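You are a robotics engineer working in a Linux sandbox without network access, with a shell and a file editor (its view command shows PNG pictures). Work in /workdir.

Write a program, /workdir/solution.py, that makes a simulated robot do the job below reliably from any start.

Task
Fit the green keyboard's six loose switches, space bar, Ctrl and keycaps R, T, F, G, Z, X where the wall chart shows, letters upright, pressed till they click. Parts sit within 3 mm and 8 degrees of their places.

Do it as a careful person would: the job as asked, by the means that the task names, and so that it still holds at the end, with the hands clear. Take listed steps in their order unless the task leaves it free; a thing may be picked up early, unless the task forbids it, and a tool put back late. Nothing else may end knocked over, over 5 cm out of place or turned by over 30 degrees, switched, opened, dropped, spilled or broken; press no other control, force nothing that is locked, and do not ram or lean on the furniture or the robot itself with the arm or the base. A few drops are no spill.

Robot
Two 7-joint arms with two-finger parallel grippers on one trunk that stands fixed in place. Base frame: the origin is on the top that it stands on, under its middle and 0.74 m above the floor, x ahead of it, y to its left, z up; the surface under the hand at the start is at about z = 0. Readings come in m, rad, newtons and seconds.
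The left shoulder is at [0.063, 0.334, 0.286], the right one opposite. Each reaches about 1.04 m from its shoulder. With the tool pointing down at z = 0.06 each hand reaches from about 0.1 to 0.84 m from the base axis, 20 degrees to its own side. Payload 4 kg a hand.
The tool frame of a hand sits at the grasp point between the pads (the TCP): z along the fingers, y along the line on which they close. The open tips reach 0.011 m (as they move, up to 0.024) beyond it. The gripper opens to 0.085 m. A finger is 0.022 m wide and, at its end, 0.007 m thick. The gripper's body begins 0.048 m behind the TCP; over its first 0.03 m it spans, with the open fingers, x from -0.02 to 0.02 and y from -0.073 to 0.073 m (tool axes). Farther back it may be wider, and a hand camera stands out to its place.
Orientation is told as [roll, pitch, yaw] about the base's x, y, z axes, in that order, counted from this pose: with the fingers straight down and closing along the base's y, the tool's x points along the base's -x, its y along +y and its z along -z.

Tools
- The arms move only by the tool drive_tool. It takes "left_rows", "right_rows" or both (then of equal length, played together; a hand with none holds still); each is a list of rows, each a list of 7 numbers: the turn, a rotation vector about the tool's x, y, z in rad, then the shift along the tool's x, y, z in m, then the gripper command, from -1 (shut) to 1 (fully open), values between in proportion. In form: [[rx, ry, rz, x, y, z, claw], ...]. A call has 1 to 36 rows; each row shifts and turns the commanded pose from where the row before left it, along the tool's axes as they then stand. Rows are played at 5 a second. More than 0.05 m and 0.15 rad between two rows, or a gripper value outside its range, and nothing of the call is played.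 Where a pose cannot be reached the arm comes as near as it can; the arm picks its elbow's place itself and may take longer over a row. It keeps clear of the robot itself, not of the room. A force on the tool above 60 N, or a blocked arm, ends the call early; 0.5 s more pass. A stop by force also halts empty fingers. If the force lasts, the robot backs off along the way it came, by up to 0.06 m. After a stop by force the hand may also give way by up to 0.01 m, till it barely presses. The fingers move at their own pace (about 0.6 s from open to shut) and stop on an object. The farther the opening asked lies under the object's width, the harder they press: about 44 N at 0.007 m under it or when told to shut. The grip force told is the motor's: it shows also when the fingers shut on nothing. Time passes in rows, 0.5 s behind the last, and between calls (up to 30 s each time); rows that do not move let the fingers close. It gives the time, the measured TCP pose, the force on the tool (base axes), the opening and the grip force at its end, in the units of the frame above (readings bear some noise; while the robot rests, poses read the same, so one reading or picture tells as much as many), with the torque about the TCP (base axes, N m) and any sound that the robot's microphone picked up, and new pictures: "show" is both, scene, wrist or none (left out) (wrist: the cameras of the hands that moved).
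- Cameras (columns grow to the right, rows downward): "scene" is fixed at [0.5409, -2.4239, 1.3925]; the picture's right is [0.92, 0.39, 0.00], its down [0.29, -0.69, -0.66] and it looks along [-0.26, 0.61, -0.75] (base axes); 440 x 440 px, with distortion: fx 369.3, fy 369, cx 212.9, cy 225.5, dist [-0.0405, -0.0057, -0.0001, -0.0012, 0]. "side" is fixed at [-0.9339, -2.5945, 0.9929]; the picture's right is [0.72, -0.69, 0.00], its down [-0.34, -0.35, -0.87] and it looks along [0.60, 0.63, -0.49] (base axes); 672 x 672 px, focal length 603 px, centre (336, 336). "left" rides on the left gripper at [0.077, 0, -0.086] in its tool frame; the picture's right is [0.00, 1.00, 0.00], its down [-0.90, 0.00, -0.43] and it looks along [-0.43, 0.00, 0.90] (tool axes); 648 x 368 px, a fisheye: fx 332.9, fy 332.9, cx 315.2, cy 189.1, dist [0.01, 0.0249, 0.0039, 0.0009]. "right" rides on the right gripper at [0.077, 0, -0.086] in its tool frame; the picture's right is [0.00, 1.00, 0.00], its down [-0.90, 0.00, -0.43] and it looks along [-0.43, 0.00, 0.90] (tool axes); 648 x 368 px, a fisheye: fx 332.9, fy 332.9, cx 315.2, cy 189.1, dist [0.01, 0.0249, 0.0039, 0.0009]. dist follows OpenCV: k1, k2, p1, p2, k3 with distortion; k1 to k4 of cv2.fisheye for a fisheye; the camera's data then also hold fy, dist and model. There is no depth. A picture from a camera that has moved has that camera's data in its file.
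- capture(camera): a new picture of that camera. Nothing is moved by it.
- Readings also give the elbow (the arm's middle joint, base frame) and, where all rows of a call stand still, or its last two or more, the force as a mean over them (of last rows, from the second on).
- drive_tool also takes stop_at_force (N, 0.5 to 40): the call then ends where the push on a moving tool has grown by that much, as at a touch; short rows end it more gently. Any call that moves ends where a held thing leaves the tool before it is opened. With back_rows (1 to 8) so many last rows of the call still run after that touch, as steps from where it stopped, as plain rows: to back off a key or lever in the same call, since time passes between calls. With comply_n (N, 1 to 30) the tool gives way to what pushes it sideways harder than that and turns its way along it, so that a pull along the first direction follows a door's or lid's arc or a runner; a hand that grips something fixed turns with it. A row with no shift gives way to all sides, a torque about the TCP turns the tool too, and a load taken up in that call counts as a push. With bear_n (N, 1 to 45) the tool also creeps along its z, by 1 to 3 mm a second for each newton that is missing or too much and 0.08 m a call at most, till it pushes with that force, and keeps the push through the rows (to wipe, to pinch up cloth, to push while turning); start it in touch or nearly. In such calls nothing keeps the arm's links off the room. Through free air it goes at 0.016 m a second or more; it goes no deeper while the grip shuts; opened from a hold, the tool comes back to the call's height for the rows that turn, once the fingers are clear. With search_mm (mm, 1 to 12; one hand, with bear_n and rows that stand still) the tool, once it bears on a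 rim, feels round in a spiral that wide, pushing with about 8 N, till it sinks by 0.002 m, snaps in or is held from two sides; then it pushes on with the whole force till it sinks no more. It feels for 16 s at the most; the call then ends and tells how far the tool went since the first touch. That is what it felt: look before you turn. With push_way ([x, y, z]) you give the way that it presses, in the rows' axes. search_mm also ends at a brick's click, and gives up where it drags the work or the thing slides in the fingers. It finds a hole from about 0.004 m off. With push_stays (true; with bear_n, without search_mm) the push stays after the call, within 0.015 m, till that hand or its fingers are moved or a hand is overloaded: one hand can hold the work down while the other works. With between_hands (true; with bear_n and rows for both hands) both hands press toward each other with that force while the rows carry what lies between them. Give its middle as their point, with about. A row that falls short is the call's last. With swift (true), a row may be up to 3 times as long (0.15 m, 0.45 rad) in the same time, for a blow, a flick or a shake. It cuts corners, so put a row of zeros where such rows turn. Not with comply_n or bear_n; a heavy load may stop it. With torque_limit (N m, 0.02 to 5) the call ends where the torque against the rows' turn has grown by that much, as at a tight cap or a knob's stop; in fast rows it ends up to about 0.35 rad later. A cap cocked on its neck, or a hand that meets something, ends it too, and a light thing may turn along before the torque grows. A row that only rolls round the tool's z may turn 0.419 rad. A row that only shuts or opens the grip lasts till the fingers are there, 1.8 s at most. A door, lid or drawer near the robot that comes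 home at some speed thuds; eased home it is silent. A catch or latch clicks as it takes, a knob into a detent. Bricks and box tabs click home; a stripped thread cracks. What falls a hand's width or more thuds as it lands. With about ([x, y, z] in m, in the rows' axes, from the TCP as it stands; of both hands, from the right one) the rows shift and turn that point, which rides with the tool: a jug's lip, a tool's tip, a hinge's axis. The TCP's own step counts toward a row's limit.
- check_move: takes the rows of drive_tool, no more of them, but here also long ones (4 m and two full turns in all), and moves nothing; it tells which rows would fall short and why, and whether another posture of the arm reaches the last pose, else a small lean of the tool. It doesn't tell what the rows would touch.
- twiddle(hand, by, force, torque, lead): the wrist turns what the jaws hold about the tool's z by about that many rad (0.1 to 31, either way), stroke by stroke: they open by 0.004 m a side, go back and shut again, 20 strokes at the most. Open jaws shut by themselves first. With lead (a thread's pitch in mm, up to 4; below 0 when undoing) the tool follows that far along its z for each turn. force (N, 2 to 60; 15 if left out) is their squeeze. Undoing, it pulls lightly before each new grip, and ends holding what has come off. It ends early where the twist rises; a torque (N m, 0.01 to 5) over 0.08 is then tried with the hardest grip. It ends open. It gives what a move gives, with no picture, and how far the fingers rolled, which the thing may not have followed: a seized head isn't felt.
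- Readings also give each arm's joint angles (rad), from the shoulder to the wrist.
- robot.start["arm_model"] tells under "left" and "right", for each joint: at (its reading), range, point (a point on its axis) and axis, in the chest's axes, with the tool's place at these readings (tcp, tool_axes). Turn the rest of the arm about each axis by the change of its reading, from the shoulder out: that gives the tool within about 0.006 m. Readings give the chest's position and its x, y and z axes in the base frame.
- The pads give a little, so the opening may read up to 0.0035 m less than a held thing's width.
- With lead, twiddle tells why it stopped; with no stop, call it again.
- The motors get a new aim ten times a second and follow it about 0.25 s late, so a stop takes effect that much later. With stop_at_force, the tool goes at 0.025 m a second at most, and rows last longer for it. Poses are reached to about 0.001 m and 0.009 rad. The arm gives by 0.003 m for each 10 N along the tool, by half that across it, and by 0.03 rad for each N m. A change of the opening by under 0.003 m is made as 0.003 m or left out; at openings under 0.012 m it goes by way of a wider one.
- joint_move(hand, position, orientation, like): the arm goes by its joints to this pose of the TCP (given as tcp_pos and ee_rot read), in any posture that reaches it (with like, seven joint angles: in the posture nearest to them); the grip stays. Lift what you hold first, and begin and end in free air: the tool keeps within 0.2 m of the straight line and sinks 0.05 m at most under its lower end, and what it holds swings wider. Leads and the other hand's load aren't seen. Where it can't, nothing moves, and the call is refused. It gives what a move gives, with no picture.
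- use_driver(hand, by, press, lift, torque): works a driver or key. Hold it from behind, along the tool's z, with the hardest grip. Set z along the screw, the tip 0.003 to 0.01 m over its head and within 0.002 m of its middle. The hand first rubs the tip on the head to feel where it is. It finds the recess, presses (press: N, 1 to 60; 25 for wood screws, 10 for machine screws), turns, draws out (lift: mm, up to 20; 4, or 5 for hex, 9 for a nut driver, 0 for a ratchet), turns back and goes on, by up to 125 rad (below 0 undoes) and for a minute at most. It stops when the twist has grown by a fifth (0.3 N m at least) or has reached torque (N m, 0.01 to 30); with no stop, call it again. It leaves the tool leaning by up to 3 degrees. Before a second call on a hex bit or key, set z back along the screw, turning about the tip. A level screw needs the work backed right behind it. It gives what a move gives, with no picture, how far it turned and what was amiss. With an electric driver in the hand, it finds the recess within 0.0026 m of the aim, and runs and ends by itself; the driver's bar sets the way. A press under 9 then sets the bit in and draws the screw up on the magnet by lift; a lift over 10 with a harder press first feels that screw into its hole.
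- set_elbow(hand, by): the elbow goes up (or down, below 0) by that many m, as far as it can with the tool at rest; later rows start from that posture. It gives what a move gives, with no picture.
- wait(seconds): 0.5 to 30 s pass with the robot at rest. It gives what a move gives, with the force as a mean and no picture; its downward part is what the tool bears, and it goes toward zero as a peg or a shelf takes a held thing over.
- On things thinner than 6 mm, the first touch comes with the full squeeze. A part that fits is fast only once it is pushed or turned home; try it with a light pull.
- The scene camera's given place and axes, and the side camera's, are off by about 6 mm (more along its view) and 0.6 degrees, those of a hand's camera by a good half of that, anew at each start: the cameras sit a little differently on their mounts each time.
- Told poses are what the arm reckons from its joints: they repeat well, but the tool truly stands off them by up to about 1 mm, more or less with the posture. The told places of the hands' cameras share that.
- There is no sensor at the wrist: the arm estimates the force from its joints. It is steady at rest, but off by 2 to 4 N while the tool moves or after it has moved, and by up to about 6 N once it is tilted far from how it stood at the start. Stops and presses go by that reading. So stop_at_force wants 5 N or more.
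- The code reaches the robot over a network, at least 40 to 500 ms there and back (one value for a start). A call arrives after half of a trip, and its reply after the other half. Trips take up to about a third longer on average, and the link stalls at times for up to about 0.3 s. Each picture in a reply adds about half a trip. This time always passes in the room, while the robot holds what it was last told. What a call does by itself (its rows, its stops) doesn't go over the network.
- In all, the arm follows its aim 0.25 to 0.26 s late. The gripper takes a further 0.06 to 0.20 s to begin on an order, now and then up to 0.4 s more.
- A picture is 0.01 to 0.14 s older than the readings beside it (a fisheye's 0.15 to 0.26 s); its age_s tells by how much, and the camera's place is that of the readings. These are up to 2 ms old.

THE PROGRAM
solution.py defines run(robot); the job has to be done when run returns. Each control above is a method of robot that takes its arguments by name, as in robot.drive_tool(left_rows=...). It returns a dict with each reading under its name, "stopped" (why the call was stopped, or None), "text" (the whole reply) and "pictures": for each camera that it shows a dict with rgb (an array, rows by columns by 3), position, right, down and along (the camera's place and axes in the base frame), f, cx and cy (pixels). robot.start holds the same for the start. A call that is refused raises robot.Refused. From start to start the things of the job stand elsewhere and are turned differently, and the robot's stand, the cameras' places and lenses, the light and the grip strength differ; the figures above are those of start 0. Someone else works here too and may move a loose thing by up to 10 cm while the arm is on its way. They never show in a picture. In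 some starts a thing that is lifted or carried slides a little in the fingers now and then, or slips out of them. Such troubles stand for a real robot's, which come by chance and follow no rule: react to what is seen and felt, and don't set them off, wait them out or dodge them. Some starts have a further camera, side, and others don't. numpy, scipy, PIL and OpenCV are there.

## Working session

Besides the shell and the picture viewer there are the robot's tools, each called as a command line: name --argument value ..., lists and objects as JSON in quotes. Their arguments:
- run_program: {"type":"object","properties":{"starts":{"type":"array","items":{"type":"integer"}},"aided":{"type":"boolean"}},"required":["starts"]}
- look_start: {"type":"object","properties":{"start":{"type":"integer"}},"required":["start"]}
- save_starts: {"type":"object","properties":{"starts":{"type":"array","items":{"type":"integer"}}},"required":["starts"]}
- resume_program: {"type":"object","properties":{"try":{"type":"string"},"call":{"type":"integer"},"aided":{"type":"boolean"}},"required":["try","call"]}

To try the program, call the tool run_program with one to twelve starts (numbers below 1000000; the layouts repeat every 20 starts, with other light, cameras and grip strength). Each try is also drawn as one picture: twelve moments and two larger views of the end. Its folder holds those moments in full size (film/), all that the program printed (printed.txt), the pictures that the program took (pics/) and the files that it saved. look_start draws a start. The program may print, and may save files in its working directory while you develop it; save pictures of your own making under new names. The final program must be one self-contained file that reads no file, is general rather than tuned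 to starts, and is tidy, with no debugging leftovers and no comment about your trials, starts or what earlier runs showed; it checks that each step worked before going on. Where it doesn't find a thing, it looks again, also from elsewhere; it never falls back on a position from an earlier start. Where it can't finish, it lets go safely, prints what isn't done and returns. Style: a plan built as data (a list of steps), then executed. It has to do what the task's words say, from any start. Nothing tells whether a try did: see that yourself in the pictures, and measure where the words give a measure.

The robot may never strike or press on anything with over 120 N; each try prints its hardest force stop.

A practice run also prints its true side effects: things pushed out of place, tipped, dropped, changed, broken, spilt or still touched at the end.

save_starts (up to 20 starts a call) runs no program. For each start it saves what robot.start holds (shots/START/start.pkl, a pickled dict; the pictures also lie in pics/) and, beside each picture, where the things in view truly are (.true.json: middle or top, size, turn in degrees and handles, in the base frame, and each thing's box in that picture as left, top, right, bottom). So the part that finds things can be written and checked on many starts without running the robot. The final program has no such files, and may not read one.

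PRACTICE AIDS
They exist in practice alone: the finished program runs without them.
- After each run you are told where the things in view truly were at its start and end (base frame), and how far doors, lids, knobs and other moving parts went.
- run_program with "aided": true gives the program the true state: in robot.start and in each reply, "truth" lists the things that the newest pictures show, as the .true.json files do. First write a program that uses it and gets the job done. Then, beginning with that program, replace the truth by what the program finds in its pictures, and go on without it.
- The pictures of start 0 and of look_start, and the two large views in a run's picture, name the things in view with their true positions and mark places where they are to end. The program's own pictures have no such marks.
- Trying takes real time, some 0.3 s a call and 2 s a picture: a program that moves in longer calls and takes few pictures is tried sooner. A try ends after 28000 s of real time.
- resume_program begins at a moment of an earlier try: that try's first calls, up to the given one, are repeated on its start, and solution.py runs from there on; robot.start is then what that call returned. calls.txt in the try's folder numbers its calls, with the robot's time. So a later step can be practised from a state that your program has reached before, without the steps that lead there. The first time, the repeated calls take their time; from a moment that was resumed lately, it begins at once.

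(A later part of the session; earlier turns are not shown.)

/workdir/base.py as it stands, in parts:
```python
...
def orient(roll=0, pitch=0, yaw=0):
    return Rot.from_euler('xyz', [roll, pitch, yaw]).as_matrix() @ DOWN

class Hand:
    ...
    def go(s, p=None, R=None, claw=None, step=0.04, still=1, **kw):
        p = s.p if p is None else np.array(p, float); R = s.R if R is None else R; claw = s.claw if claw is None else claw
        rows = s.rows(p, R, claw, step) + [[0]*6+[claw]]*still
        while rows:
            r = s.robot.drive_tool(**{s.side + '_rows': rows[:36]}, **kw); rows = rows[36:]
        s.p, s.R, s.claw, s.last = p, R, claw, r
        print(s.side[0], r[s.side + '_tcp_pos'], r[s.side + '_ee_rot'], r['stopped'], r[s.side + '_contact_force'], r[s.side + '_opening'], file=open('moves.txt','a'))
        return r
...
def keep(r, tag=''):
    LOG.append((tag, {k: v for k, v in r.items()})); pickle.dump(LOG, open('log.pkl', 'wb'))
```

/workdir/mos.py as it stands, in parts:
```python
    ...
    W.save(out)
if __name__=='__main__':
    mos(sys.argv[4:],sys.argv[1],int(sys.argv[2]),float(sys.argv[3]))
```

View /workdir/v/a.png

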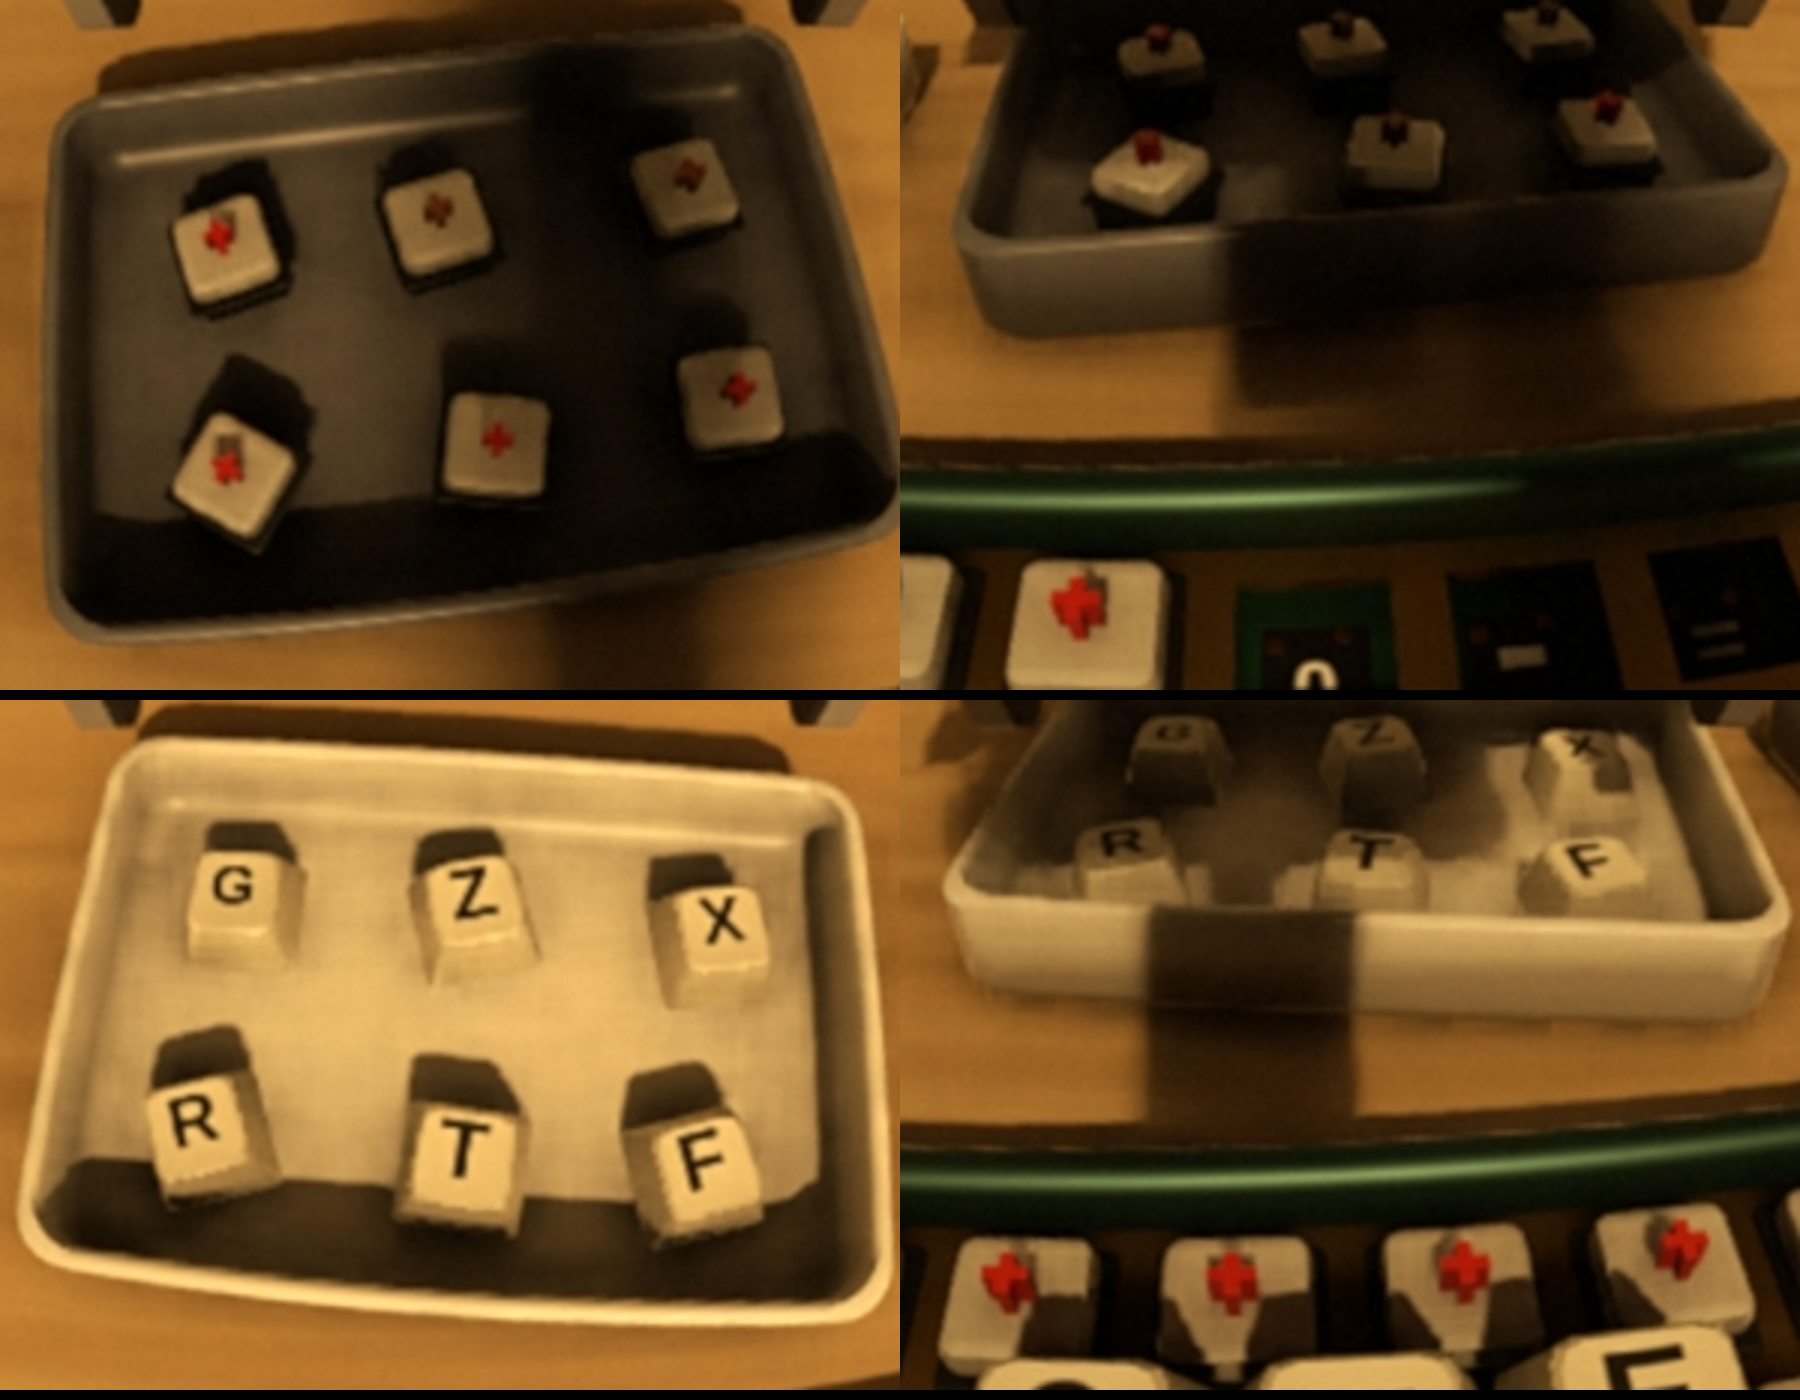

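View /workdir/v/b.png

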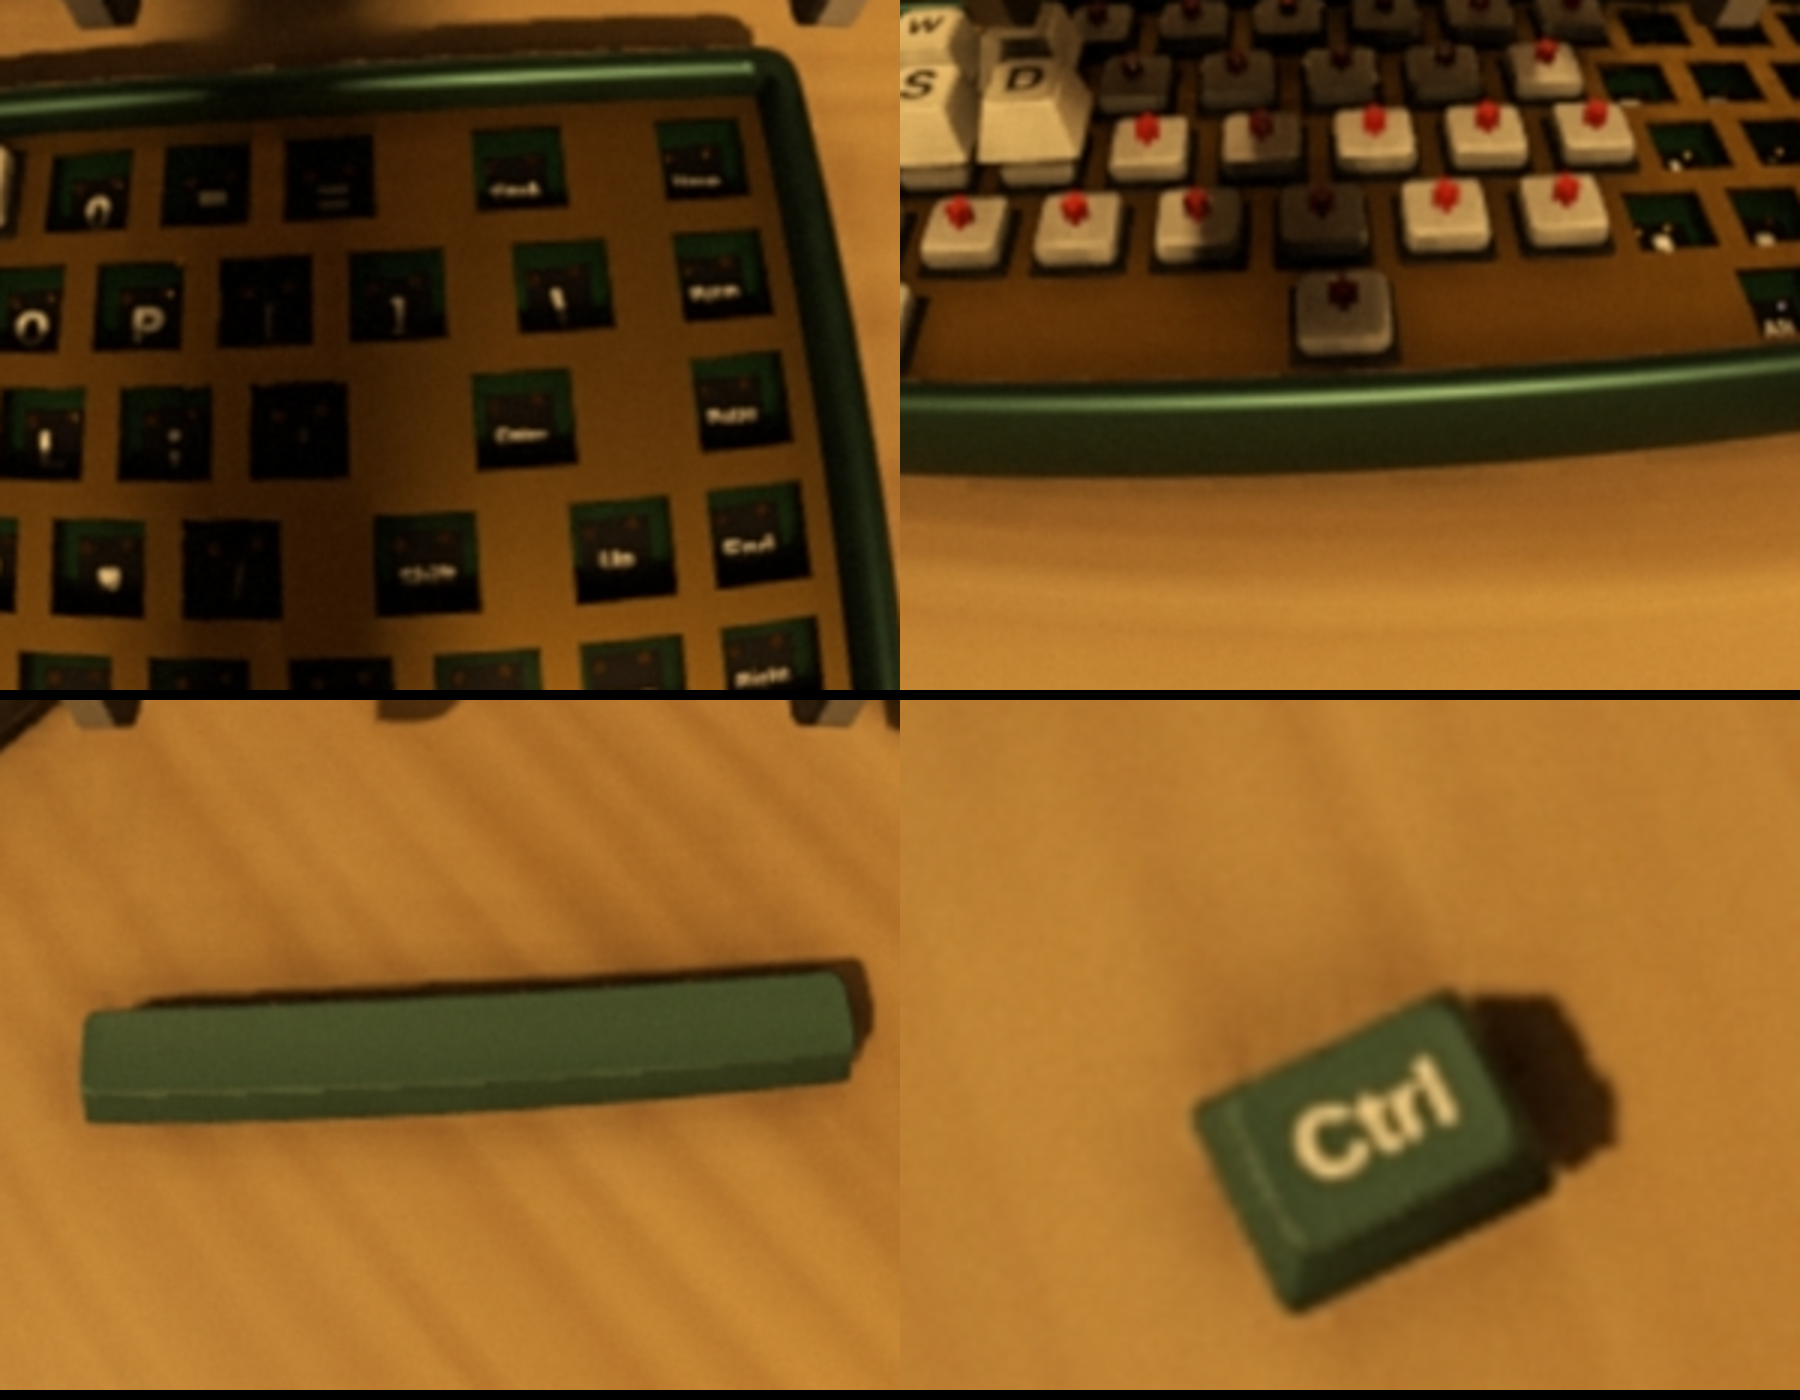

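```bash
cd /workdir; cat > vis.py <<'EOF'
import numpy as np, cv2, pickle
from scipy.spatial.transform import Rotation as Rot
from scipy.optimize import least_squares
from scipy import ndimage as ndi
from base import orient
def rz(a): return Rot.from_rotvec([0,0,a]).as_matrix()
class View:
    def __init__(s, pic, fix=np.zeros(6)):
        s.pic=pic; s.rgb=pic['rgb'].astype(np.float32)
        s.R0=Rot.from_matrix(np.column_stack([pic['right'],pic['down'],pic['along']])).as_matrix(); s.p0=np.array(pic['position'])
        s.set(fix)
    def set(s,fix):
        s.R=s.R0@Rot.from_rotvec(fix[3:]).as_matrix(); s.p=s.p0+s.R0@fix[:3]; return s
    def project(s,P):
        c=(P-s.p)@s.R; r=np.hypot(c[...,0],c[...,1])+1e-12; th=np.arctan2(r,c[...,2]); k=s.pic['dist']
        t2=th*th; d=th*(1+t2*(k[0]+t2*(k[1]+t2*(k[2]+t2*k[3]))))/r
        return np.stack([s.pic['f']*c[...,0]*d+s.pic['cx'], s.pic['fy']*c[...,1]*d+s.pic['cy']],-1)
    def sample(s,P,interp=cv2.INTER_CUBIC):
        uv=s.project(P).astype(np.float32)
        return cv2.remap(s.rgb,uv[...,0],uv[...,1],interp)
    def ortho(s,c,yaw,hw,hh,res):
        a=np.arange(-round(hw/res),round(hw/res)+1)*res; b=np.arange(-round(hh/res),round(hh/res)+1)*res
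        A,B=np.meshgrid(a,b); R=rz(yaw)
        P=np.array(c)-A[...,None]*R[:,1]-B[...,None]*R[:,0]
        return s.sample(P)
U=0.01905
ROWS=[[('Esc',1)]+[(c,1) for c in '1234567890-=']+[('Back',2),('Home',1)],
[('Tab',1.5)]+[(c,1) for c in 'QWERTYUIOP[]']+[('\\',1.5),('PgUp',1)],
[('Caps',1.75)]+[(c,1) for c in "ASDFGHJKL;'"]+[('Enter',2.25),('PgDn',1)],
[('Shift',2.25)]+[(c,1) for c in 'ZXCVBNM,./']+[('RShift',1.75),('Up',1),('End',1)],
[('Ctrl',1.25),('Sys',1.25),('Alt',1.25),('Space',6.25)]+[(c,1) for c in ['RAlt','Fn','RCtrl','Left','Down','Right']]]
KEYS={}
for r,row in enumerate(ROWS):
    u=0
    for n,w in row:
        KEYS[n]=np.array([(2-r)*U,(8-u-w/2)*U,0]); u+=w
HOLES=[n for n,p in KEYS.items() if p[1]<-1.7*U]
def save(img,f): cv2.imwrite(f,np.clip(img,0,255).astype(np.uint8)[...,::-1] if img.ndim==3 else np.clip(img,0,255).astype(np.uint8))
EOF
cat > t1.py <<'EOF'
from vis import *
np.set_printoptions(precision=4,suppress=True,linewidth=150)
for i in range(20):
    d=pickle.load(open(f'shots/{i}/start.pkl','rb'))
    o=[]
    for h in ['left','right']:
        v=View(d['pictures'][h]); Rt=orient(*d[h+'_ee_rot'])
        o+=[Rt.T@(v.p-d[h+'_tcp_pos']), Rot.from_matrix((Rt.T@v.R)@np.array([[0,1,0],[-1,0,0],[0,0,1.]])).as_rotvec()]
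    if i<6: print(i,*o,[d['pictures'][h][k] for h in ['left','right'] for k in ['f','cx','cy']])
L=pickle.load(open('runs/004_start0/log.pkl','rb'))
print(len(HOLES),HOLES)
M=[]
for t,r in L:
    v=View(r['pictures']['right']); Rt=orient(*r['right_ee_rot']); M.append([*Rt.T@(v.p-r['right_tcp_pos']), *Rot.from_matrix((Rt.T@v.R)@np.array([[0,1,0],[-1,0,0],[0,0,1.]])).as_rotvec()])
print(np.mean(M,0),np.std(M,0))
ims=[]
for i in [0,2,5,9]:
    v=View(L[i][1]['pictures']['right'])
    im=v.ortho([0.275,0.09,0.013],np.radians(3),0.17,0.06,0.0004).copy()
    for n in KEYS:
        p=KEYS[n]; x,y=425-p[1]/0.0004,150-p[0]/0.0004
        cv2.rectangle(im,(int(x-17),int(y-17)),(int(x+18),int(y+18)),(0,255,255),1)
    ims.append(im)
save(np.vstack([np.hstack(ims[:2]),np.hstack(ims[2:])]),'v/a.png')
EOF
python3 t1.py
```

```text
0 [ 0.0777 -0.0011 -0.0862] [-0.0009 -0.4443 -0.0022] [ 0.0774  0.0008 -0.0856] [ 0.0004 -0.4447 -0.0011] [332.9, 315.2, 189.1, 332.9, 315.2, 189.1]
1 [ 0.0774  0.0017 -0.0862] [ 0.0003 -0.4447 -0.0005] [ 0.0758  0.     -0.0862] [ 0.0008 -0.4437 -0.0006] [332.9, 315.2, 189.1, 332.9, 315.2, 189.1]
2 [ 0.076   0.0012 -0.0865] [ 0.0009 -0.445  -0.0008] [ 0.0761 -0.0008 -0.0858] [ 0.001  -0.4447 -0.0001] [332.9, 315.2, 189.1, 332.9, 315.2, 189.1]
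3 [ 0.0756  0.0002 -0.0861] [-0.0002 -0.4442 -0.0007] [ 0.0768 -0.0007 -0.0859] [-0.0005 -0.4431 -0.0007] [332.9, 315.2, 189.1, 332.9, 315.2, 189.1]
4 [ 0.0779  0.0003 -0.0863] [ 0.001  -0.4456 -0.    ] [ 0.0768  0.0007 -0.0857] [ 0.0009 -0.4455 -0.0003] [332.9, 315.2, 189.1, 332.9, 315.2, 189.1]
5 [ 0.076  -0.0009 -0.0862] [ 0.0016 -0.4448  0.    ] [ 0.0778 -0.0003 -0.0859] [ 0.0017 -0.4458 -0.0014] [332.9, 315.2, 189.1, 332.9, 315.2, 189.1]
28 ['0', '-', '=', 'Back', 'Home', 'O', 'P', '[', ']', '\\', 'PgUp', 'L', ';', "'", 'Enter', 'PgDn', ',', '.', '/', 'RShift', 'Up', 'End', 'RAlt', 'Fn', 'RCtrl', 'Left', 'Down', 'Right']
[ 0.077   0.0006 -0.0859 -0.0002 -0.4438 -0.0014] [0.0003 0.0002 0.0002 0.0009 0.0006 0.0006]
```

View /workdir/v/a.png

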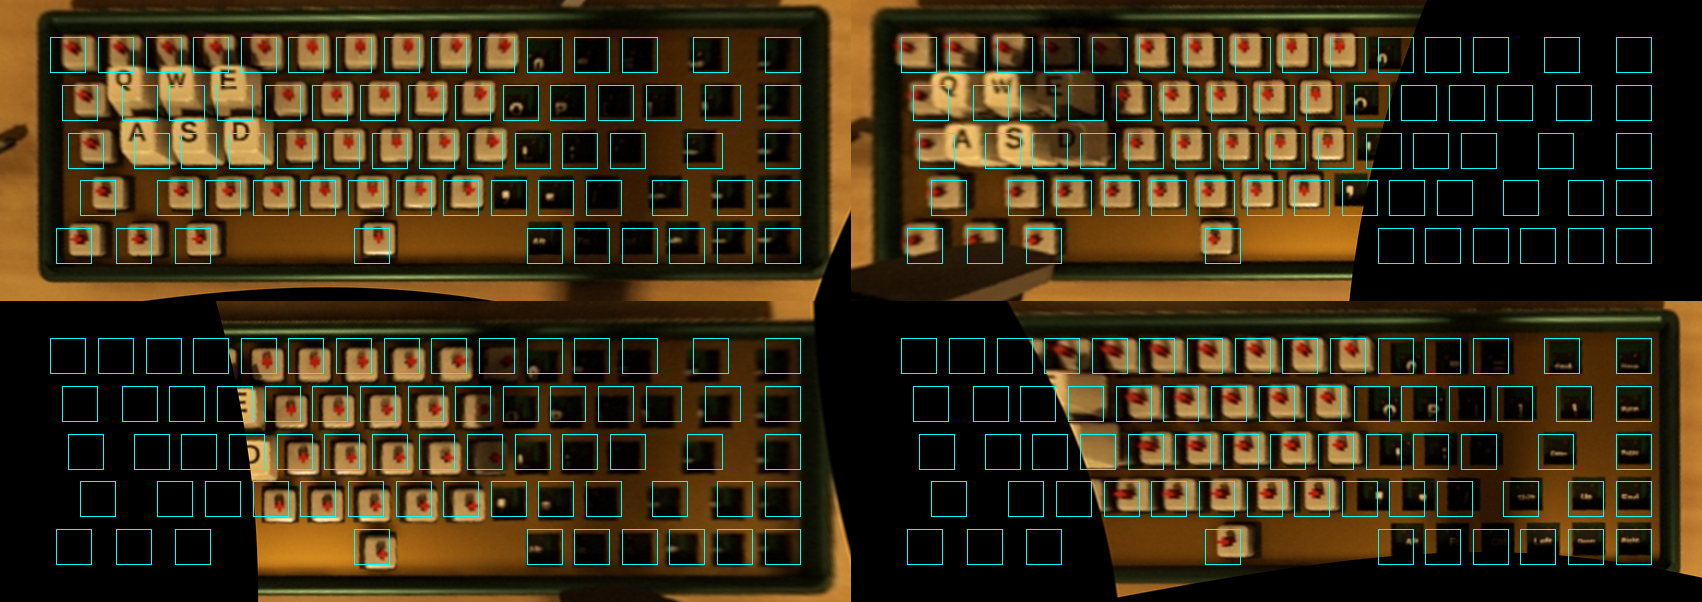

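```bash
cd /workdir; cat > t1.py <<'EOF'
from vis import *
np.set_printoptions(precision=2,suppress=True,linewidth=150)
L=pickle.load(open('runs/004_start0/log.pkl','rb'))
Q=np.array([[0,1,0],[-1,0,0],[0,0,1.]])
Rm=Rot.from_rotvec([0,-0.444,0]).as_matrix()@Q.T
for t,r in L:
    v=View(r['pictures']['right']); Rt=v.R@Rm.T; Re=orient(*r['right_ee_rot'])
    d=v.p-Rt@np.array([0.077,0,-0.086])-r['right_tcp_pos']
    print(t,r['right_tcp_pos'],r['right_ee_rot'],'base',d*1e3,'tool',Rt.T@d*1e3,'rot',Rot.from_matrix(Re.T@Rt).as_rotvec()*1e3, r['pictures']['right']['age_s'])
EOF
python3 t1.py
```

```text
kb [0.3134, 0.105, 0.0701] [-0.002, 0.0, 0.0] base [ 0.04  0.57 -0.15] tool [-0.04  0.57  0.15] rot [-0.73  0.7  -0.98] 0.202
kb [0.3041, 0.1305, 0.07] [0.002, 0.0, 0.703] base [-0.32  0.75 -0.22] tool [-0.24  0.78  0.22] rot [-1.31  0.3  -1.24] 0.188
kb [0.2804, 0.1444, 0.0698] [0.0, -0.003, 1.401] base [-0.32  0.98 -0.09] tool [-0.91  0.48  0.09] rot [-2.11 -1.02 -1.48] 0.207
kb [0.3102, 0.1186, 0.07] [-0.002, -0.005, 0.353] base [-0.18  0.72 -0.39] tool [-0.08  0.74  0.39] rot [ 0.32  1.   -0.91] 0.205
kb [0.3036, 0.0796, 0.0701] [-0.002, -0.003, -0.699] base [-0.06  0.4  -0.31] tool [0.3  0.27 0.31] rot [ 0.92 -0.7  -2.34] 0.203
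kb [0.2797, 0.0659, 0.0698] [0.0, -0.004, -1.4] base [-0.09  0.69  0.01] tool [ 0.7   0.03 -0.01] rot [ 1.13 -0.02 -2.11] 0.199
kb [0.3128, 0.1052, 0.1302] [0.0, -0.004, 0.0] base [ 0.02  0.9  -0.02] tool [-0.02  0.9   0.02] rot [ 0.97  0.32 -1.03] 0.189
kb [0.253, 0.1054, 0.07] [-0.002, -0.405, 0.0] base [-0.19  1.05 -0.21] tool [0.26 1.05 0.11] rot [-0.25  0.98 -1.24] 0.203
kb [0.3327, 0.1054, 0.0703] [0.0, 0.396, 0.0] base [-0.24  0.5  -0.25] tool [0.13 0.5  0.32] rot [ 1.73  0.08 -1.91] 0.197
kb [0.3328, -0.0142, 0.0555] [0.004, 0.004, -0.002] base [-0.23  0.82 -0.19] tool [0.23 0.82 0.2 ] rot [ 1.58 -0.18 -2.19] 0.192
kb [0.3629, -0.015, 0.0547] [0.002, 0.004, -0.002] base [ 0.06  0.78 -0.4 ] tool [-0.06  0.78  0.4 ] rot [-0.02 -0.07 -2.1 ] 0.207
kb [0.3433, 0.1455, 0.0551] [0.0, -0.002, -0.002] base [-0.11  0.74 -0.13] tool [0.12 0.74 0.13] rot [ 0.31 -0.16 -1.56] 0.2
sw [0.4485, 0.0382, 0.0506] [0.0, -0.002, -0.002] base [-0.22  0.8  -0.24] tool [0.22 0.8  0.24] rot [-0.21 -0.12 -1.79] 0.195
sw [0.3887, 0.0384, 0.0504] [0.002, -0.502, -0.003] base [-0.38  0.97 -0.32] tool [0.49 0.97 0.1 ] rot [ 0.65 -1.07 -1.04] 0.181
cp [0.4381, 0.1834, 0.0799] [-0.002, 0.0, 0.003] base [ 0.09  0.84 -0.3 ] tool [-0.09  0.84  0.3 ] rot [-0.8   1.28 -1.45] 0.202
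cp [0.4384, 0.1831, 0.0503] [0.0, 0.0, 0.003] base [ 0.04  0.86 -0.25] tool [-0.04  0.86  0.25] rot [ 0.9   0.7  -1.42] 0.195
cp [0.3789, 0.1839, 0.0499] [0.0, -0.499, -0.003] base [-0.33  0.86 -0.04] tool [ 0.31  0.85 -0.12] rot [ 0.75 -0.21 -0.59] 0.179
sb [0.4811, -0.1152, 0.1007] [0.002, 0.0, -0.003] base [0.03 0.78 0.03] tool [-0.03  0.78 -0.03] rot [ 0.25 -0.39 -0.83] 0.177
sb [0.4818, -0.1148, 0.0505] [0.002, 0.0, -0.003] base [-0.11  0.83 -0.31] tool [0.12 0.83 0.31] rot [ 0.61  0.17 -0.53] 0.181
sb [0.4663, -0.0827, 0.0503] [-0.003, 0.0, 0.899] base [-0.46  0.58 -0.3 ] tool [-0.17  0.72  0.29] rot [-0.91 -0.06 -0.43] 0.201
ct [0.3807, -0.145, 0.0501] [-0.002, -0.004, 0.0] base [-0.01  0.76 -0.14] tool [0.01 0.76 0.14] rot [-0.94  0.61 -1.97] 0.199
ct [0.3489, -0.0983, 0.0505] [-0.001, -0.003, 1.201] base [-0.22  1.14 -0.28] tool [-0.98  0.62  0.28] rot [-0.89  0.13 -0.68] 0.198
touch [0.3795, -0.2497, 0.0107] [-0.002, -0.004, 0.0] base [-0.2   0.93 -0.03] tool [0.2  0.93 0.03] rot [ 0.18  0.54 -1.56] 0.181
touch [0.3798, -0.2505, 0.0222] [0.002, 0.0, 0.0] base [0.03 0.89 0.04] tool [-0.03  0.89 -0.04] rot [ 0.21  0.79 -1.82] 0.195
touch [0.3799, -0.2502, 0.0238] [0.002, 0.0, 0.0] base [-0.16  0.57 -0.16] tool [0.16 0.57 0.16] rot [ 0.54  0.75 -1.9 ] 0.189
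touch [0.3801, -0.2504, 0.0242] [0.002, 0.0, 0.0] base [-0.17  0.55 -0.26] tool [0.17 0.55 0.27] rot [ 0.61  0.84 -1.73] 0.182
touch [0.3795, -0.2503, 0.0235] [0.002, 0.0, 0.0] base [-0.08  0.85  0.13] tool [ 0.08  0.85 -0.12] rot [ 0.73  0.97 -1.8 ] 0.199
```

```bash
cd /workdir; cat >> vis.py <<'EOF'

def edge_search(view, P, N, reach, feature, res=0.0001, smooth=0.0003):
    """offset along N at which feature rises most; P,N: (n,3)"""
    t=np.arange(-round(reach/res)-8,round(reach/res)+9)*res
    T=np.cross(N,[0,0,1.])
    prof=0
    for s in (-0.0005,0,0.0005):
        prof=prof+feature(view.sample(P[:,None]+s*T[:,None]+t[None,:,None]*N[:,None]))/3
    g=ndi.gaussian_filter1d(prof,smooth/res,axis=1,order=1)[:,7:-7]; t=t[7:-7]
    k=np.clip(g[:,1:-1].argmax(1)+1,1,len(t)-2); i=np.arange(len(P))
    a,b,c=g[i,k-1],g[i,k],g[i,k+1]
    ok=(b>=a)&(b>=c)&(b>0)
    off=t[k]+res*0.5*(a-c)/np.minimum(a-2*b+c,-1e-9)
    return off,np.where(ok,b,0)
def hole_edges(names,half):
    P,N=[],[]
    for n in names:
        for d in ([1,0,0],[-1,0,0],[0,1,0],[0,-1,0]):
            d=np.array(d,float)
            for s in (-0.004,0,0.004):
                P.append(KEYS[n]+s*np.cross(d,[0,0,1])); N.append(d)
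    return np.array(P),np.array(N)
EOF
cat > ex.py <<'EOF'
def run(robot):
    L = Hand(robot, 'left'); h = Hand(robot, 'right')
    L.go([0.33, 0.45, 0.33], orient())
    c = np.array([0.285, -0.005])
    h.go([*c, 0.2])
    for yaw in [0, 0.8, 1.57, 2.4, 0, -0.8, -1.57]:
        keep(h.go([*c, 0.06], orient(0, 0, yaw), show='wrist', still=3), 'kb')
    for d in [(0.05, 0, 0.06), (0.05, 0.05, 0.06), (0.05,-0.05,0.06), (0.05, 0, 0.12), (0.02,0.04,0.05)]:
        keep(h.go([c[0]+d[0], c[1]+d[1], d[2]], orient(0, 0, 0), show='wrist', still=3), 'kb')
    keep(h.go([*c, 0.06], orient(0, -0.3, 0), show='wrist', still=3), 'kb')
    keep(h.go([*c, 0.06], orient(0, 0.3, 0), show='wrist', still=3), 'kb')
    h.go([*c, 0.06], orient())
    for d in [0.0002]*5+[-0.0002]*5+[0.0005]*3+[-0.0005]*3:
        r = h.go(h.p + [d, d, 0], still=1); print(np.round(h.p,4), r['right_tcp_pos'], r['right_ee_rot'])
EOF
cat base.py ex.py > solution.py
```

```text
(no output)
```

run_program --starts '[0]'

```text
start 0: the program ran to its end; ended at 54 s after 33 calls; force stops 0; side effects: none; picture: runs/005_start0/film.png
truly, at the start (base frame, m): red key switch middle [0.388, 0.069, 0.01], turned -118.0 degrees; red key switch middle [0.392, 0.035, 0.01], turned -96.0 degrees; red key switch middle [0.398, 0.003, 0.01], turned -85.0 degrees; red key switch middle [0.42, 0.073, 0.01], turned -69.0 degrees; brown key switch middle [0.424, 0.042, 0.01], turned -72.0 degrees; brown key switch middle [0.429, 0.006, 0.01], turned -74.0 degrees; letter keycap middle [0.384, 0.22, 0.009], turned -73.0 degrees; letter keycap middle [0.38, 0.184, 0.009], turned -99.0 degrees; letter keycap middle [0.379, 0.151, 0.009], turned -78.0 degrees; letter keycap middle [0.419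, 0.217, 0.009], turned -93.0 degrees; letter keycap middle [0.417, 0.182, 0.009], turned -77.0 degrees; letter keycap middle [0.413, 0.146, 0.009], turned -84.0 degrees; space bar middle [0.442, -0.115, 0.005], turned -39.0 degrees; control keycap middle [0.331, -0.145, 0.005], turned 2.0 degrees; kettle lid middle [0.611, 0.404, 0.215], turned to -0.0 degrees (shut 0.0, open 82.0); kettle middle [0.61, 0.376, 0.114], turned -90.0 degrees
truly, at the end (base frame, m): red key switch middle [0.388, 0.069, 0.01], turned -118.0 degrees; red key switch middle [0.392, 0.035, 0.01], turned -96.0 degrees; red key switch middle [0.398, 0.003, 0.01], turned -85.0 degrees; red key switch middle [0.42, 0.073, 0.01], turned -69.0 degrees; brown key switch middle [0.424, 0.042, 0.01], turned -72.0 degrees; brown key switch middle [0.429, 0.006, 0.01], turned -74.0 degrees; letter keycap middle [0.384, 0.22, 0.009], turned -73.0 degrees; letter keycap middle [0.38, 0.184, 0.009], turned -99.0 degrees; letter keycap middle [0.379, 0.151, 0.009], turned -78.0 degrees; letter keycap middle [0.419, 0.217, 0.009], turned -93.0 degrees; letter keycap middle [0.417, 0.182, 0.009], turned -77.0 degrees; letter keycap middle [0.413, 0.146, 0.009], turned -84.0 degrees; space bar middle [0.442, -0.115, 0.005], turned -39.0 degrees; control keycap middle [0.331, -0.145, 0.005], turned 2.0 degrees; close bracket key socket middle [0.299, -0.004, 0.007], slid to -0.0 (shut 0.0, open 0.0); quote key socket middle [0.279, 0.009, 0.007], slid to -0.0 (shut 0.0, open 0.0)
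truly, parts that move: kettle lid turns from 0 (shut) to 82 (open) degrees: -0 at the start, -0 to -0 on the way, -0 at the end; close bracket key socket slides from 0 (shut) to 0 (open) mm: -0 at the start, -0 to -0 on the way, -0 at the end; quote key socket slides from 0 (shut) to 0 (open) mm: -0 at the start, -0 to -0 on the way, -0 at the end; back key socket slides from 0 (shut) to 0 (open) mm: -0 at the start, -0 to -0 on the way, -0 at the end; equals key socket slides from 0 (shut) to 0 (open) mm: -0 at the start, -0 to -0 on the way, -0 at the end; switch stem slides from 0 (shut) to 3 (open) mm: -0 at the start, -0 to -0 on the way, -0 at the end; minus key socket slides from 0 (shut) to 0 (open) mm: -0 at the start, -0 to -0 on the way, -0 at the end; home key socket slides from 0 (shut) to 0 (open) mm: -0 at the start, -0 to -0 on the way, -0 at the end
[ 0.2852 -0.0048  0.06  ] [0.2851, -0.0043, 0.0606] [-0.003, 0.002, -0.236]
[ 0.2854 -0.0046  0.06  ] [0.2851, -0.0043, 0.0606] [-0.003, 0.002, -0.236]
[ 0.2856 -0.0044  0.06  ] [0.2851, -0.0043, 0.0606] [-0.003, 0.002, -0.236]
[ 0.2858 -0.0042  0.06  ] [0.286, -0.004, 0.0605] [-0.003, 0.002, -0.236]
[ 0.286 -0.004  0.06 ] [0.286, -0.004, 0.0605] [-0.003, 0.002, -0.236]
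[ 0.2858 -0.0042  0.06  ] [0.286, -0.004, 0.0605] [-0.003, 0.002, -0.236]
[ 0.2856 -0.0044  0.06  ] [0.286, -0.004, 0.0605] [-0.003, 0.002, -0.236]
[ 0.2854 -0.0046  0.06  ] [0.2852, -0.0045, 0.0607] [-0.003, 0.002, -0.236]
[ 0.2852 -0.0048  0.06  ] [0.2852, -0.0045, 0.0607] [-0.003, 0.002, -0.236]
[ 0.285 -0.005  0.06 ] [0.2852, -0.0045, 0.0607] [-0.003, 0.002, -0.236]
[ 0.2855 -0.0045  0.06  ] [0.2852, -0.0045, 0.0607] [-0.003, 0.002, -0.236]
[ 0.286 -0.004  0.06 ] [0.286, -0.004, 0.0605] [-0.003, 0.002, -0.236]
[ 0.2865 -0.0035  0.06  ] [0.2869, -0.0037, 0.0605] [-0.003, 0.002, -0.236]
[ 0.286 -0.004  0.06 ] [0.2856, -0.004, 0.0603] [-0.003, 0.002, -0.236]
[ 0.2855 -0.0045  0.06  ] [0.2856, -0.0041, 0.0603] [-0.003, 0.002, -0.236]
[ 0.285 -0.005  0.06 ] [0.2851, -0.0042, 0.0605] [-0.003, 0.002, -0.236]
```

```bash
cd /workdir; head -17 runs/005_start0/moves.txt; cat > t2.py <<'EOF'
from vis import *
import sys
np.set_printoptions(precision=2,suppress=True,linewidth=150)
L=pickle.load(open('runs/005_start0/log.pkl','rb'))
for t,r in L[:8]: print(r['right_joint angles'], r.get("right joints allow a turn about the tool's z of"))
print(L[3][1]['text'][-500:])
V=[View(r['pictures']['right']) for t,r in L]
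P0,N0=hole_edges(HOLES,0)
feat=lambda c: np.sqrt(np.maximum(c[...,0],0)+5)
def visible(v,P):
    uv=v.project(P); return (uv[:,0]>10)&(uv[:,0]<638)&(uv[:,1]>6)&(uv[:,1]<362)&((uv[:,1]<232)|((abs(uv[:,0]-312)<95)))&(np.hypot(*(P-v.p)[:,:2].T)<1.3*(v.p[2]-P[:,2]))
def model(x):
    R=Rot.from_rotvec([x[10],x[11],x[9]]).as_matrix()
    return (P0*x[13]+N0*x[12])@R.T+x[6:9], N0@R.T
def fit(V,x,free,reaches):
  for reach in reaches:
    obs=[]
    P,N=model(x)
    for v in V:
        v.set(x[:6]); off,g=edge_search(v,P,N,reach,feat); m=visible(v,P)&(g>0.05)
        obs.append((m,v.project(P+off[:,None]*N)[m],(v.project(P+1e-4*np.cross(N,[0,0,1]))-v.project(P))[m]))
    def res(y,split=False):
        z=x.copy(); z[free]=y; P,N=model(z); out=[]
        for v,(m,uv,t) in zip(V,obs):
            n=np.stack([t[:,1],-t[:,0]],1)/np.linalg.norm(t,axis=1)[:,None]
            out.append(((v.set(z[:6]).project(P[m])-uv)*n).sum(1))
        return out if split else np.concatenate(out)
    s=least_squares(res,x[free],loss='cauchy',f_scale=0.5,x_scale=0.001); x=x.copy(); x[free]=s.x
  return x,[(len(r),round(float(np.median(abs(r))),2)) for r in res(s.x,True)]
x=np.array([0,0,0,0,0,0,0.275,0.09,0.013,np.radians(3),0,0,0.007,1.0])
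x,r=fit(V,x,[0,1,2,3,4,5,6,7,8,9],[0.004,0.003,0.002,0.001]); print(x*1e3,r)
x,r=fit(V,x,list(range(13)),[0.001,0.001]); print(x*1e3,r)
x2,r=fit(V,x,list(range(14)),[0.001,0.001]); print(x2*1e3,r)
for v in V:
    y,r=fit([v],x,[6,7,8,9],[0.001]); c=lambda x: x[6:9]+rz(x[9])@KEYS[']']
    print((c(y)-c(x))*1e3,(y[9]-x[9])*1e3,r)
np.save('cal0.npy',x)
EOF
python3 t2.py
```

```text
l [0.3293, 0.45, 0.3303] [0.0, -0.002, -0.002] None [0.1, 0.7, -0.8] 0.0851
r [0.2843, -0.0051, 0.1998] [-0.002, 0.0, 0.0] None [1.5, -1.0, 0.6] 0.0851
r [0.2846, -0.0042, 0.0604] [0.0, 0.0, 0.0] None [-0.1, -1.6, 1.0] 0.0851
r [0.2845, -0.0044, 0.06] [0.002, -0.002, 0.798] None [1.5, -2.0, 0.4] 0.0851
r [0.2851, -0.0049, 0.0595] [-0.003, -0.002, 1.571] None [0.4, -1.4, -0.3] 0.0851
r [0.285, -0.0047, 0.0597] [0.002, 0.002, 2.166] None [-0.3, -1.7, 0.7] 0.0851
r [0.2847, -0.0047, 0.0603] [-0.002, -0.004, -0.234] None [0.6, -0.7, 0.3] 0.0851
r [0.2849, -0.0048, 0.0598] [-0.002, -0.003, -1.032] None [0.5, -0.9, 0.4] 0.0851
r [0.2851, -0.0044, 0.0596] [0.0, -0.002, -1.803] None [0.5, -1.1, 0.3] 0.0851
r [0.3332, -0.0164, 0.0604] [0.005, -0.002, -0.234] None [-0.4, -0.6, 0.2] 0.0851
r [0.3447, 0.0324, 0.0604] [0.0, 0.0, -0.234] None [0.4, -2.6, 0.5] 0.0851
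r [0.3215, -0.0645, 0.0599] [0.0, 0.0, -0.234] None [1.8, 0.8, -0.1] 0.0851
r [0.3336, -0.0159, 0.1204] [0.002, 0.0, -0.234] None [0.4, -1.4, -0.6] 0.0851
r [0.3137, 0.03, 0.0501] [0.002, 0.0, -0.234] None [-0.4, -0.3, -0.6] 0.0851
r [0.2845, -0.0047, 0.0599] [0.0, -0.302, -0.234] None [2.3, -1.7, -0.1] 0.0851
r [0.285, -0.004, 0.0602] [0.002, 0.298, -0.234] None [-0.6, 0.2, 0.1] 0.0851
r [0.2852, -0.0044, 0.0607] [-0.003, 0.0, -0.236] None [1.5, -0.6, 0.5] 0.0851
[0.723, 0.614, -0.34, 1.998, 0.356, 0.586, 1.838] [6.283, -1.92]
[0.579, 0.661, -0.55, 1.998, 0.569, 0.635, 2.433] [6.283, -1.222]
[0.393, 0.78, -0.86, 1.991, 0.86, 0.782, 2.941] [6.283, -0.349]
[0.271, 1.667, -1.927, 1.983, 1.515, 1.936, 3.061] [6.283, 0.0]
[0.199, 1.372, -1.616, 1.981, 1.37, 1.538, 0.726] [6.109, -2.269]
[0.194, 1.314, -1.557, 1.979, 1.339, 1.461, -0.047] [5.236, -3.142]
[0.194, 1.244, -1.485, 1.979, 1.3, 1.37, -0.792] [4.538, -3.84]
[0.103, 1.393, -1.625, 1.918, 1.389, 1.559, 0.881] [6.109, -2.094]
ght_ft_torque: [0.3, -0.01, 0.02]
right_opening: 0.0851
right_grip_force: 0.0
right_joint angles: [0.271, 1.667, -1.927, 1.983, 1.515, 1.936, 3.061]
right_elbow: [0.4681, -0.231, 0.2511]
right hand out of reach, approached as far as the arm can: row 5 (row 5: joint 7 at its end (1 is at the shoulder); short by 0.0 m and 0.087 rad)
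right joints allow a turn about the tool's z of: [6.283, 0.0]
chest position: [-0.0002, 0.0001, 0.2859]
chest axes: [[1.0, 0.0, 0.0], [0.0, 1.0, 0.0], [0.0, 0.0, 1.0]]
[   2.1    -1.46   -7.55   -4.31    2.56    3.75  274.29   90.64   12.96   53.52    0.      0.      7.   1000.  ] [(308, 0.63), (318, 0.65), (321, 0.7), (319, 0.67), (320, 0.67), (315, 0.68), (321, 0.56), (308, 0.58), (303, 0.6), (317, 0.65), (321, 0.7), (299, 0.59), (295, 0.66), (312, 0.58)]
[   1.94   -0.83   -7.31   -1.94    3.47    4.46  274.42   90.63   13.56   52.97    0.56   -0.82    6.64 1000.  ] [(307, 0.39), (320, 0.18), (326, 0.21), (326, 0.21), (319, 0.16), (317, 0.18), (335, 0.22), (308, 0.16), (305, 0.22), (318, 0.23), (322, 0.2), (302, 0.28), (302, 0.36), (311, 0.17)]
[  1.89  -0.7   -7.17  -1.48   3.7    4.49 274.45  90.43  13.66  52.99   0.61  -1.53   6.63 997.92] [(307, 0.41), (319, 0.21), (326, 0.21), (326, 0.21), (319, 0.16), (317, 0.18), (335, 0.21), (308, 0.16), (305, 0.22), (318, 0.21), (322, 0.17), (302, 0.24), (302, 0.36), (311, 0.19)]
[-0.04 -0.27 -0.08] -0.06685319952324381 [(308, 0.18)]
[-0.07 -0.    0.02] -0.6560446444325643 [(319, 0.18)]
[ 0.02 -0.06  0.03] -0.4996422727142 [(326, 0.21)]
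[0.1  0.06 0.1 ] 0.2601507323948746 [(326, 0.18)]
[ 0.03 -0.04 -0.13] 0.4831833478977504 [(319, 0.15)]
[ 0.01  0.03 -0.1 ] 0.31033729776092783 [(316, 0.14)]
[ 0.01 -0.13  0.12] -0.760795089127124 [(335, 0.18)]
[ 0.07  0.06 -0.27] -0.2498267004177393 [(308, 0.15)]
[ 0.08 -0.23 -0.4 ] -0.3716164156988208 [(305, 0.18)]
[ 0.08  0.25 -0.14] 0.6142710611426252 [(318, 0.15)]
[ 0.   -0.05 -0.67] 0.4327368648108232 [(322, 0.16)]
[ 0.05 -0.2   0.04] -0.07902122699360303 [(302, 0.16)]
[ 0.12  0.16 -0.23] -0.40362305551841504 [(302, 0.19)]
[-0.1   0.12  0.24] -0.14660198626342824 [(311, 0.13)]
```

```bash
cd /workdir; cat > t3.py <<'EOF'
from vis import *
np.set_printoptions(precision=2,suppress=True,linewidth=150)
x=np.load('cal0.npy')
L=pickle.load(open('runs/004_start0/log.pkl','rb'))
V=[View(r['pictures']['right'],x[:6]) for t,r in L]
def key(n,z): p=x[6:9]+rz(x[9])@KEYS[n]; p[2]=z; return p
def tile(v,c,yaw,hw=0.016,res=0.0001,gain=1):
    im=v.ortho(c,yaw,hw,hw,res).copy()*gain; n=im.shape[0]//2
    for k in range(-15,16):
        q=n+int(k*0.001/res); l=10 if k%5==0 else 4
        cv2.line(im,(q,0),(q,l),(0,255,255),1); cv2.line(im,(0,q),(l,q),(0,255,255),1)
        if k%5==0 and abs(k)<11:
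          for j in range(-10,11,5): im[n+int(j*0.001/res),q]=(0,255,255)
    d=rz(yaw).T@(v.p-c)*1e3
    cv2.putText(im,'%d %d %d'%tuple(d),(15,315),0,0.45,(0,255,255))
    return im
if __name__=='__main__':
  r1=[tile(V[0],key('B',0.019),x[9]),tile(V[7],key('B',0.019),x[9]),tile(V[11],key('X',0.019),x[9]),tile(V[10],key('Home',0.0135),x[9],gain=2),tile(V[11],key('Ctrl',0.019),x[9])]
  r2=[tile(V[11],key('S',0.033),x[9]),tile(V[11],key('D',0.033),x[9]),tile(V[11],key('E',0.033),x[9]),tile(V[7],key('D',0.033),x[9]),tile(V[2],key('E',0.033),x[9])]
  C=[(0.384,0.22,-73),(0.38,0.184,-99),(0.379,0.151,-78),(0.417,0.182,-77)]
  r3=[tile(V[15],np.array([a,b,0.014]),np.radians(c+90)) for a,b,c in C]+[tile(V[20],np.array([0.331,-0.145,0.010]),np.radians(92))]
  C=[(0.392,0.035,-96),(0.424,0.042,-72)]
  r4=[tile(V[12],np.array([a,b,0.015]),np.radians(c+90),gain=2) for a,b,c in C]+[tile(V[13],np.array([0.388,0.069,0.015]),0,gain=3),tile(V[19],np.array([0.442,-0.115,0.010]),np.radians(51)),tile(V[21],np.array([0.331,-0.145,0.010]),np.radians(92))]
  save(np.vstack([np.hstack(r) for r in (r1,r2,r3,r4)]),'v/a.png')
EOF
python3 t3.py
```

```text
(no output)
```

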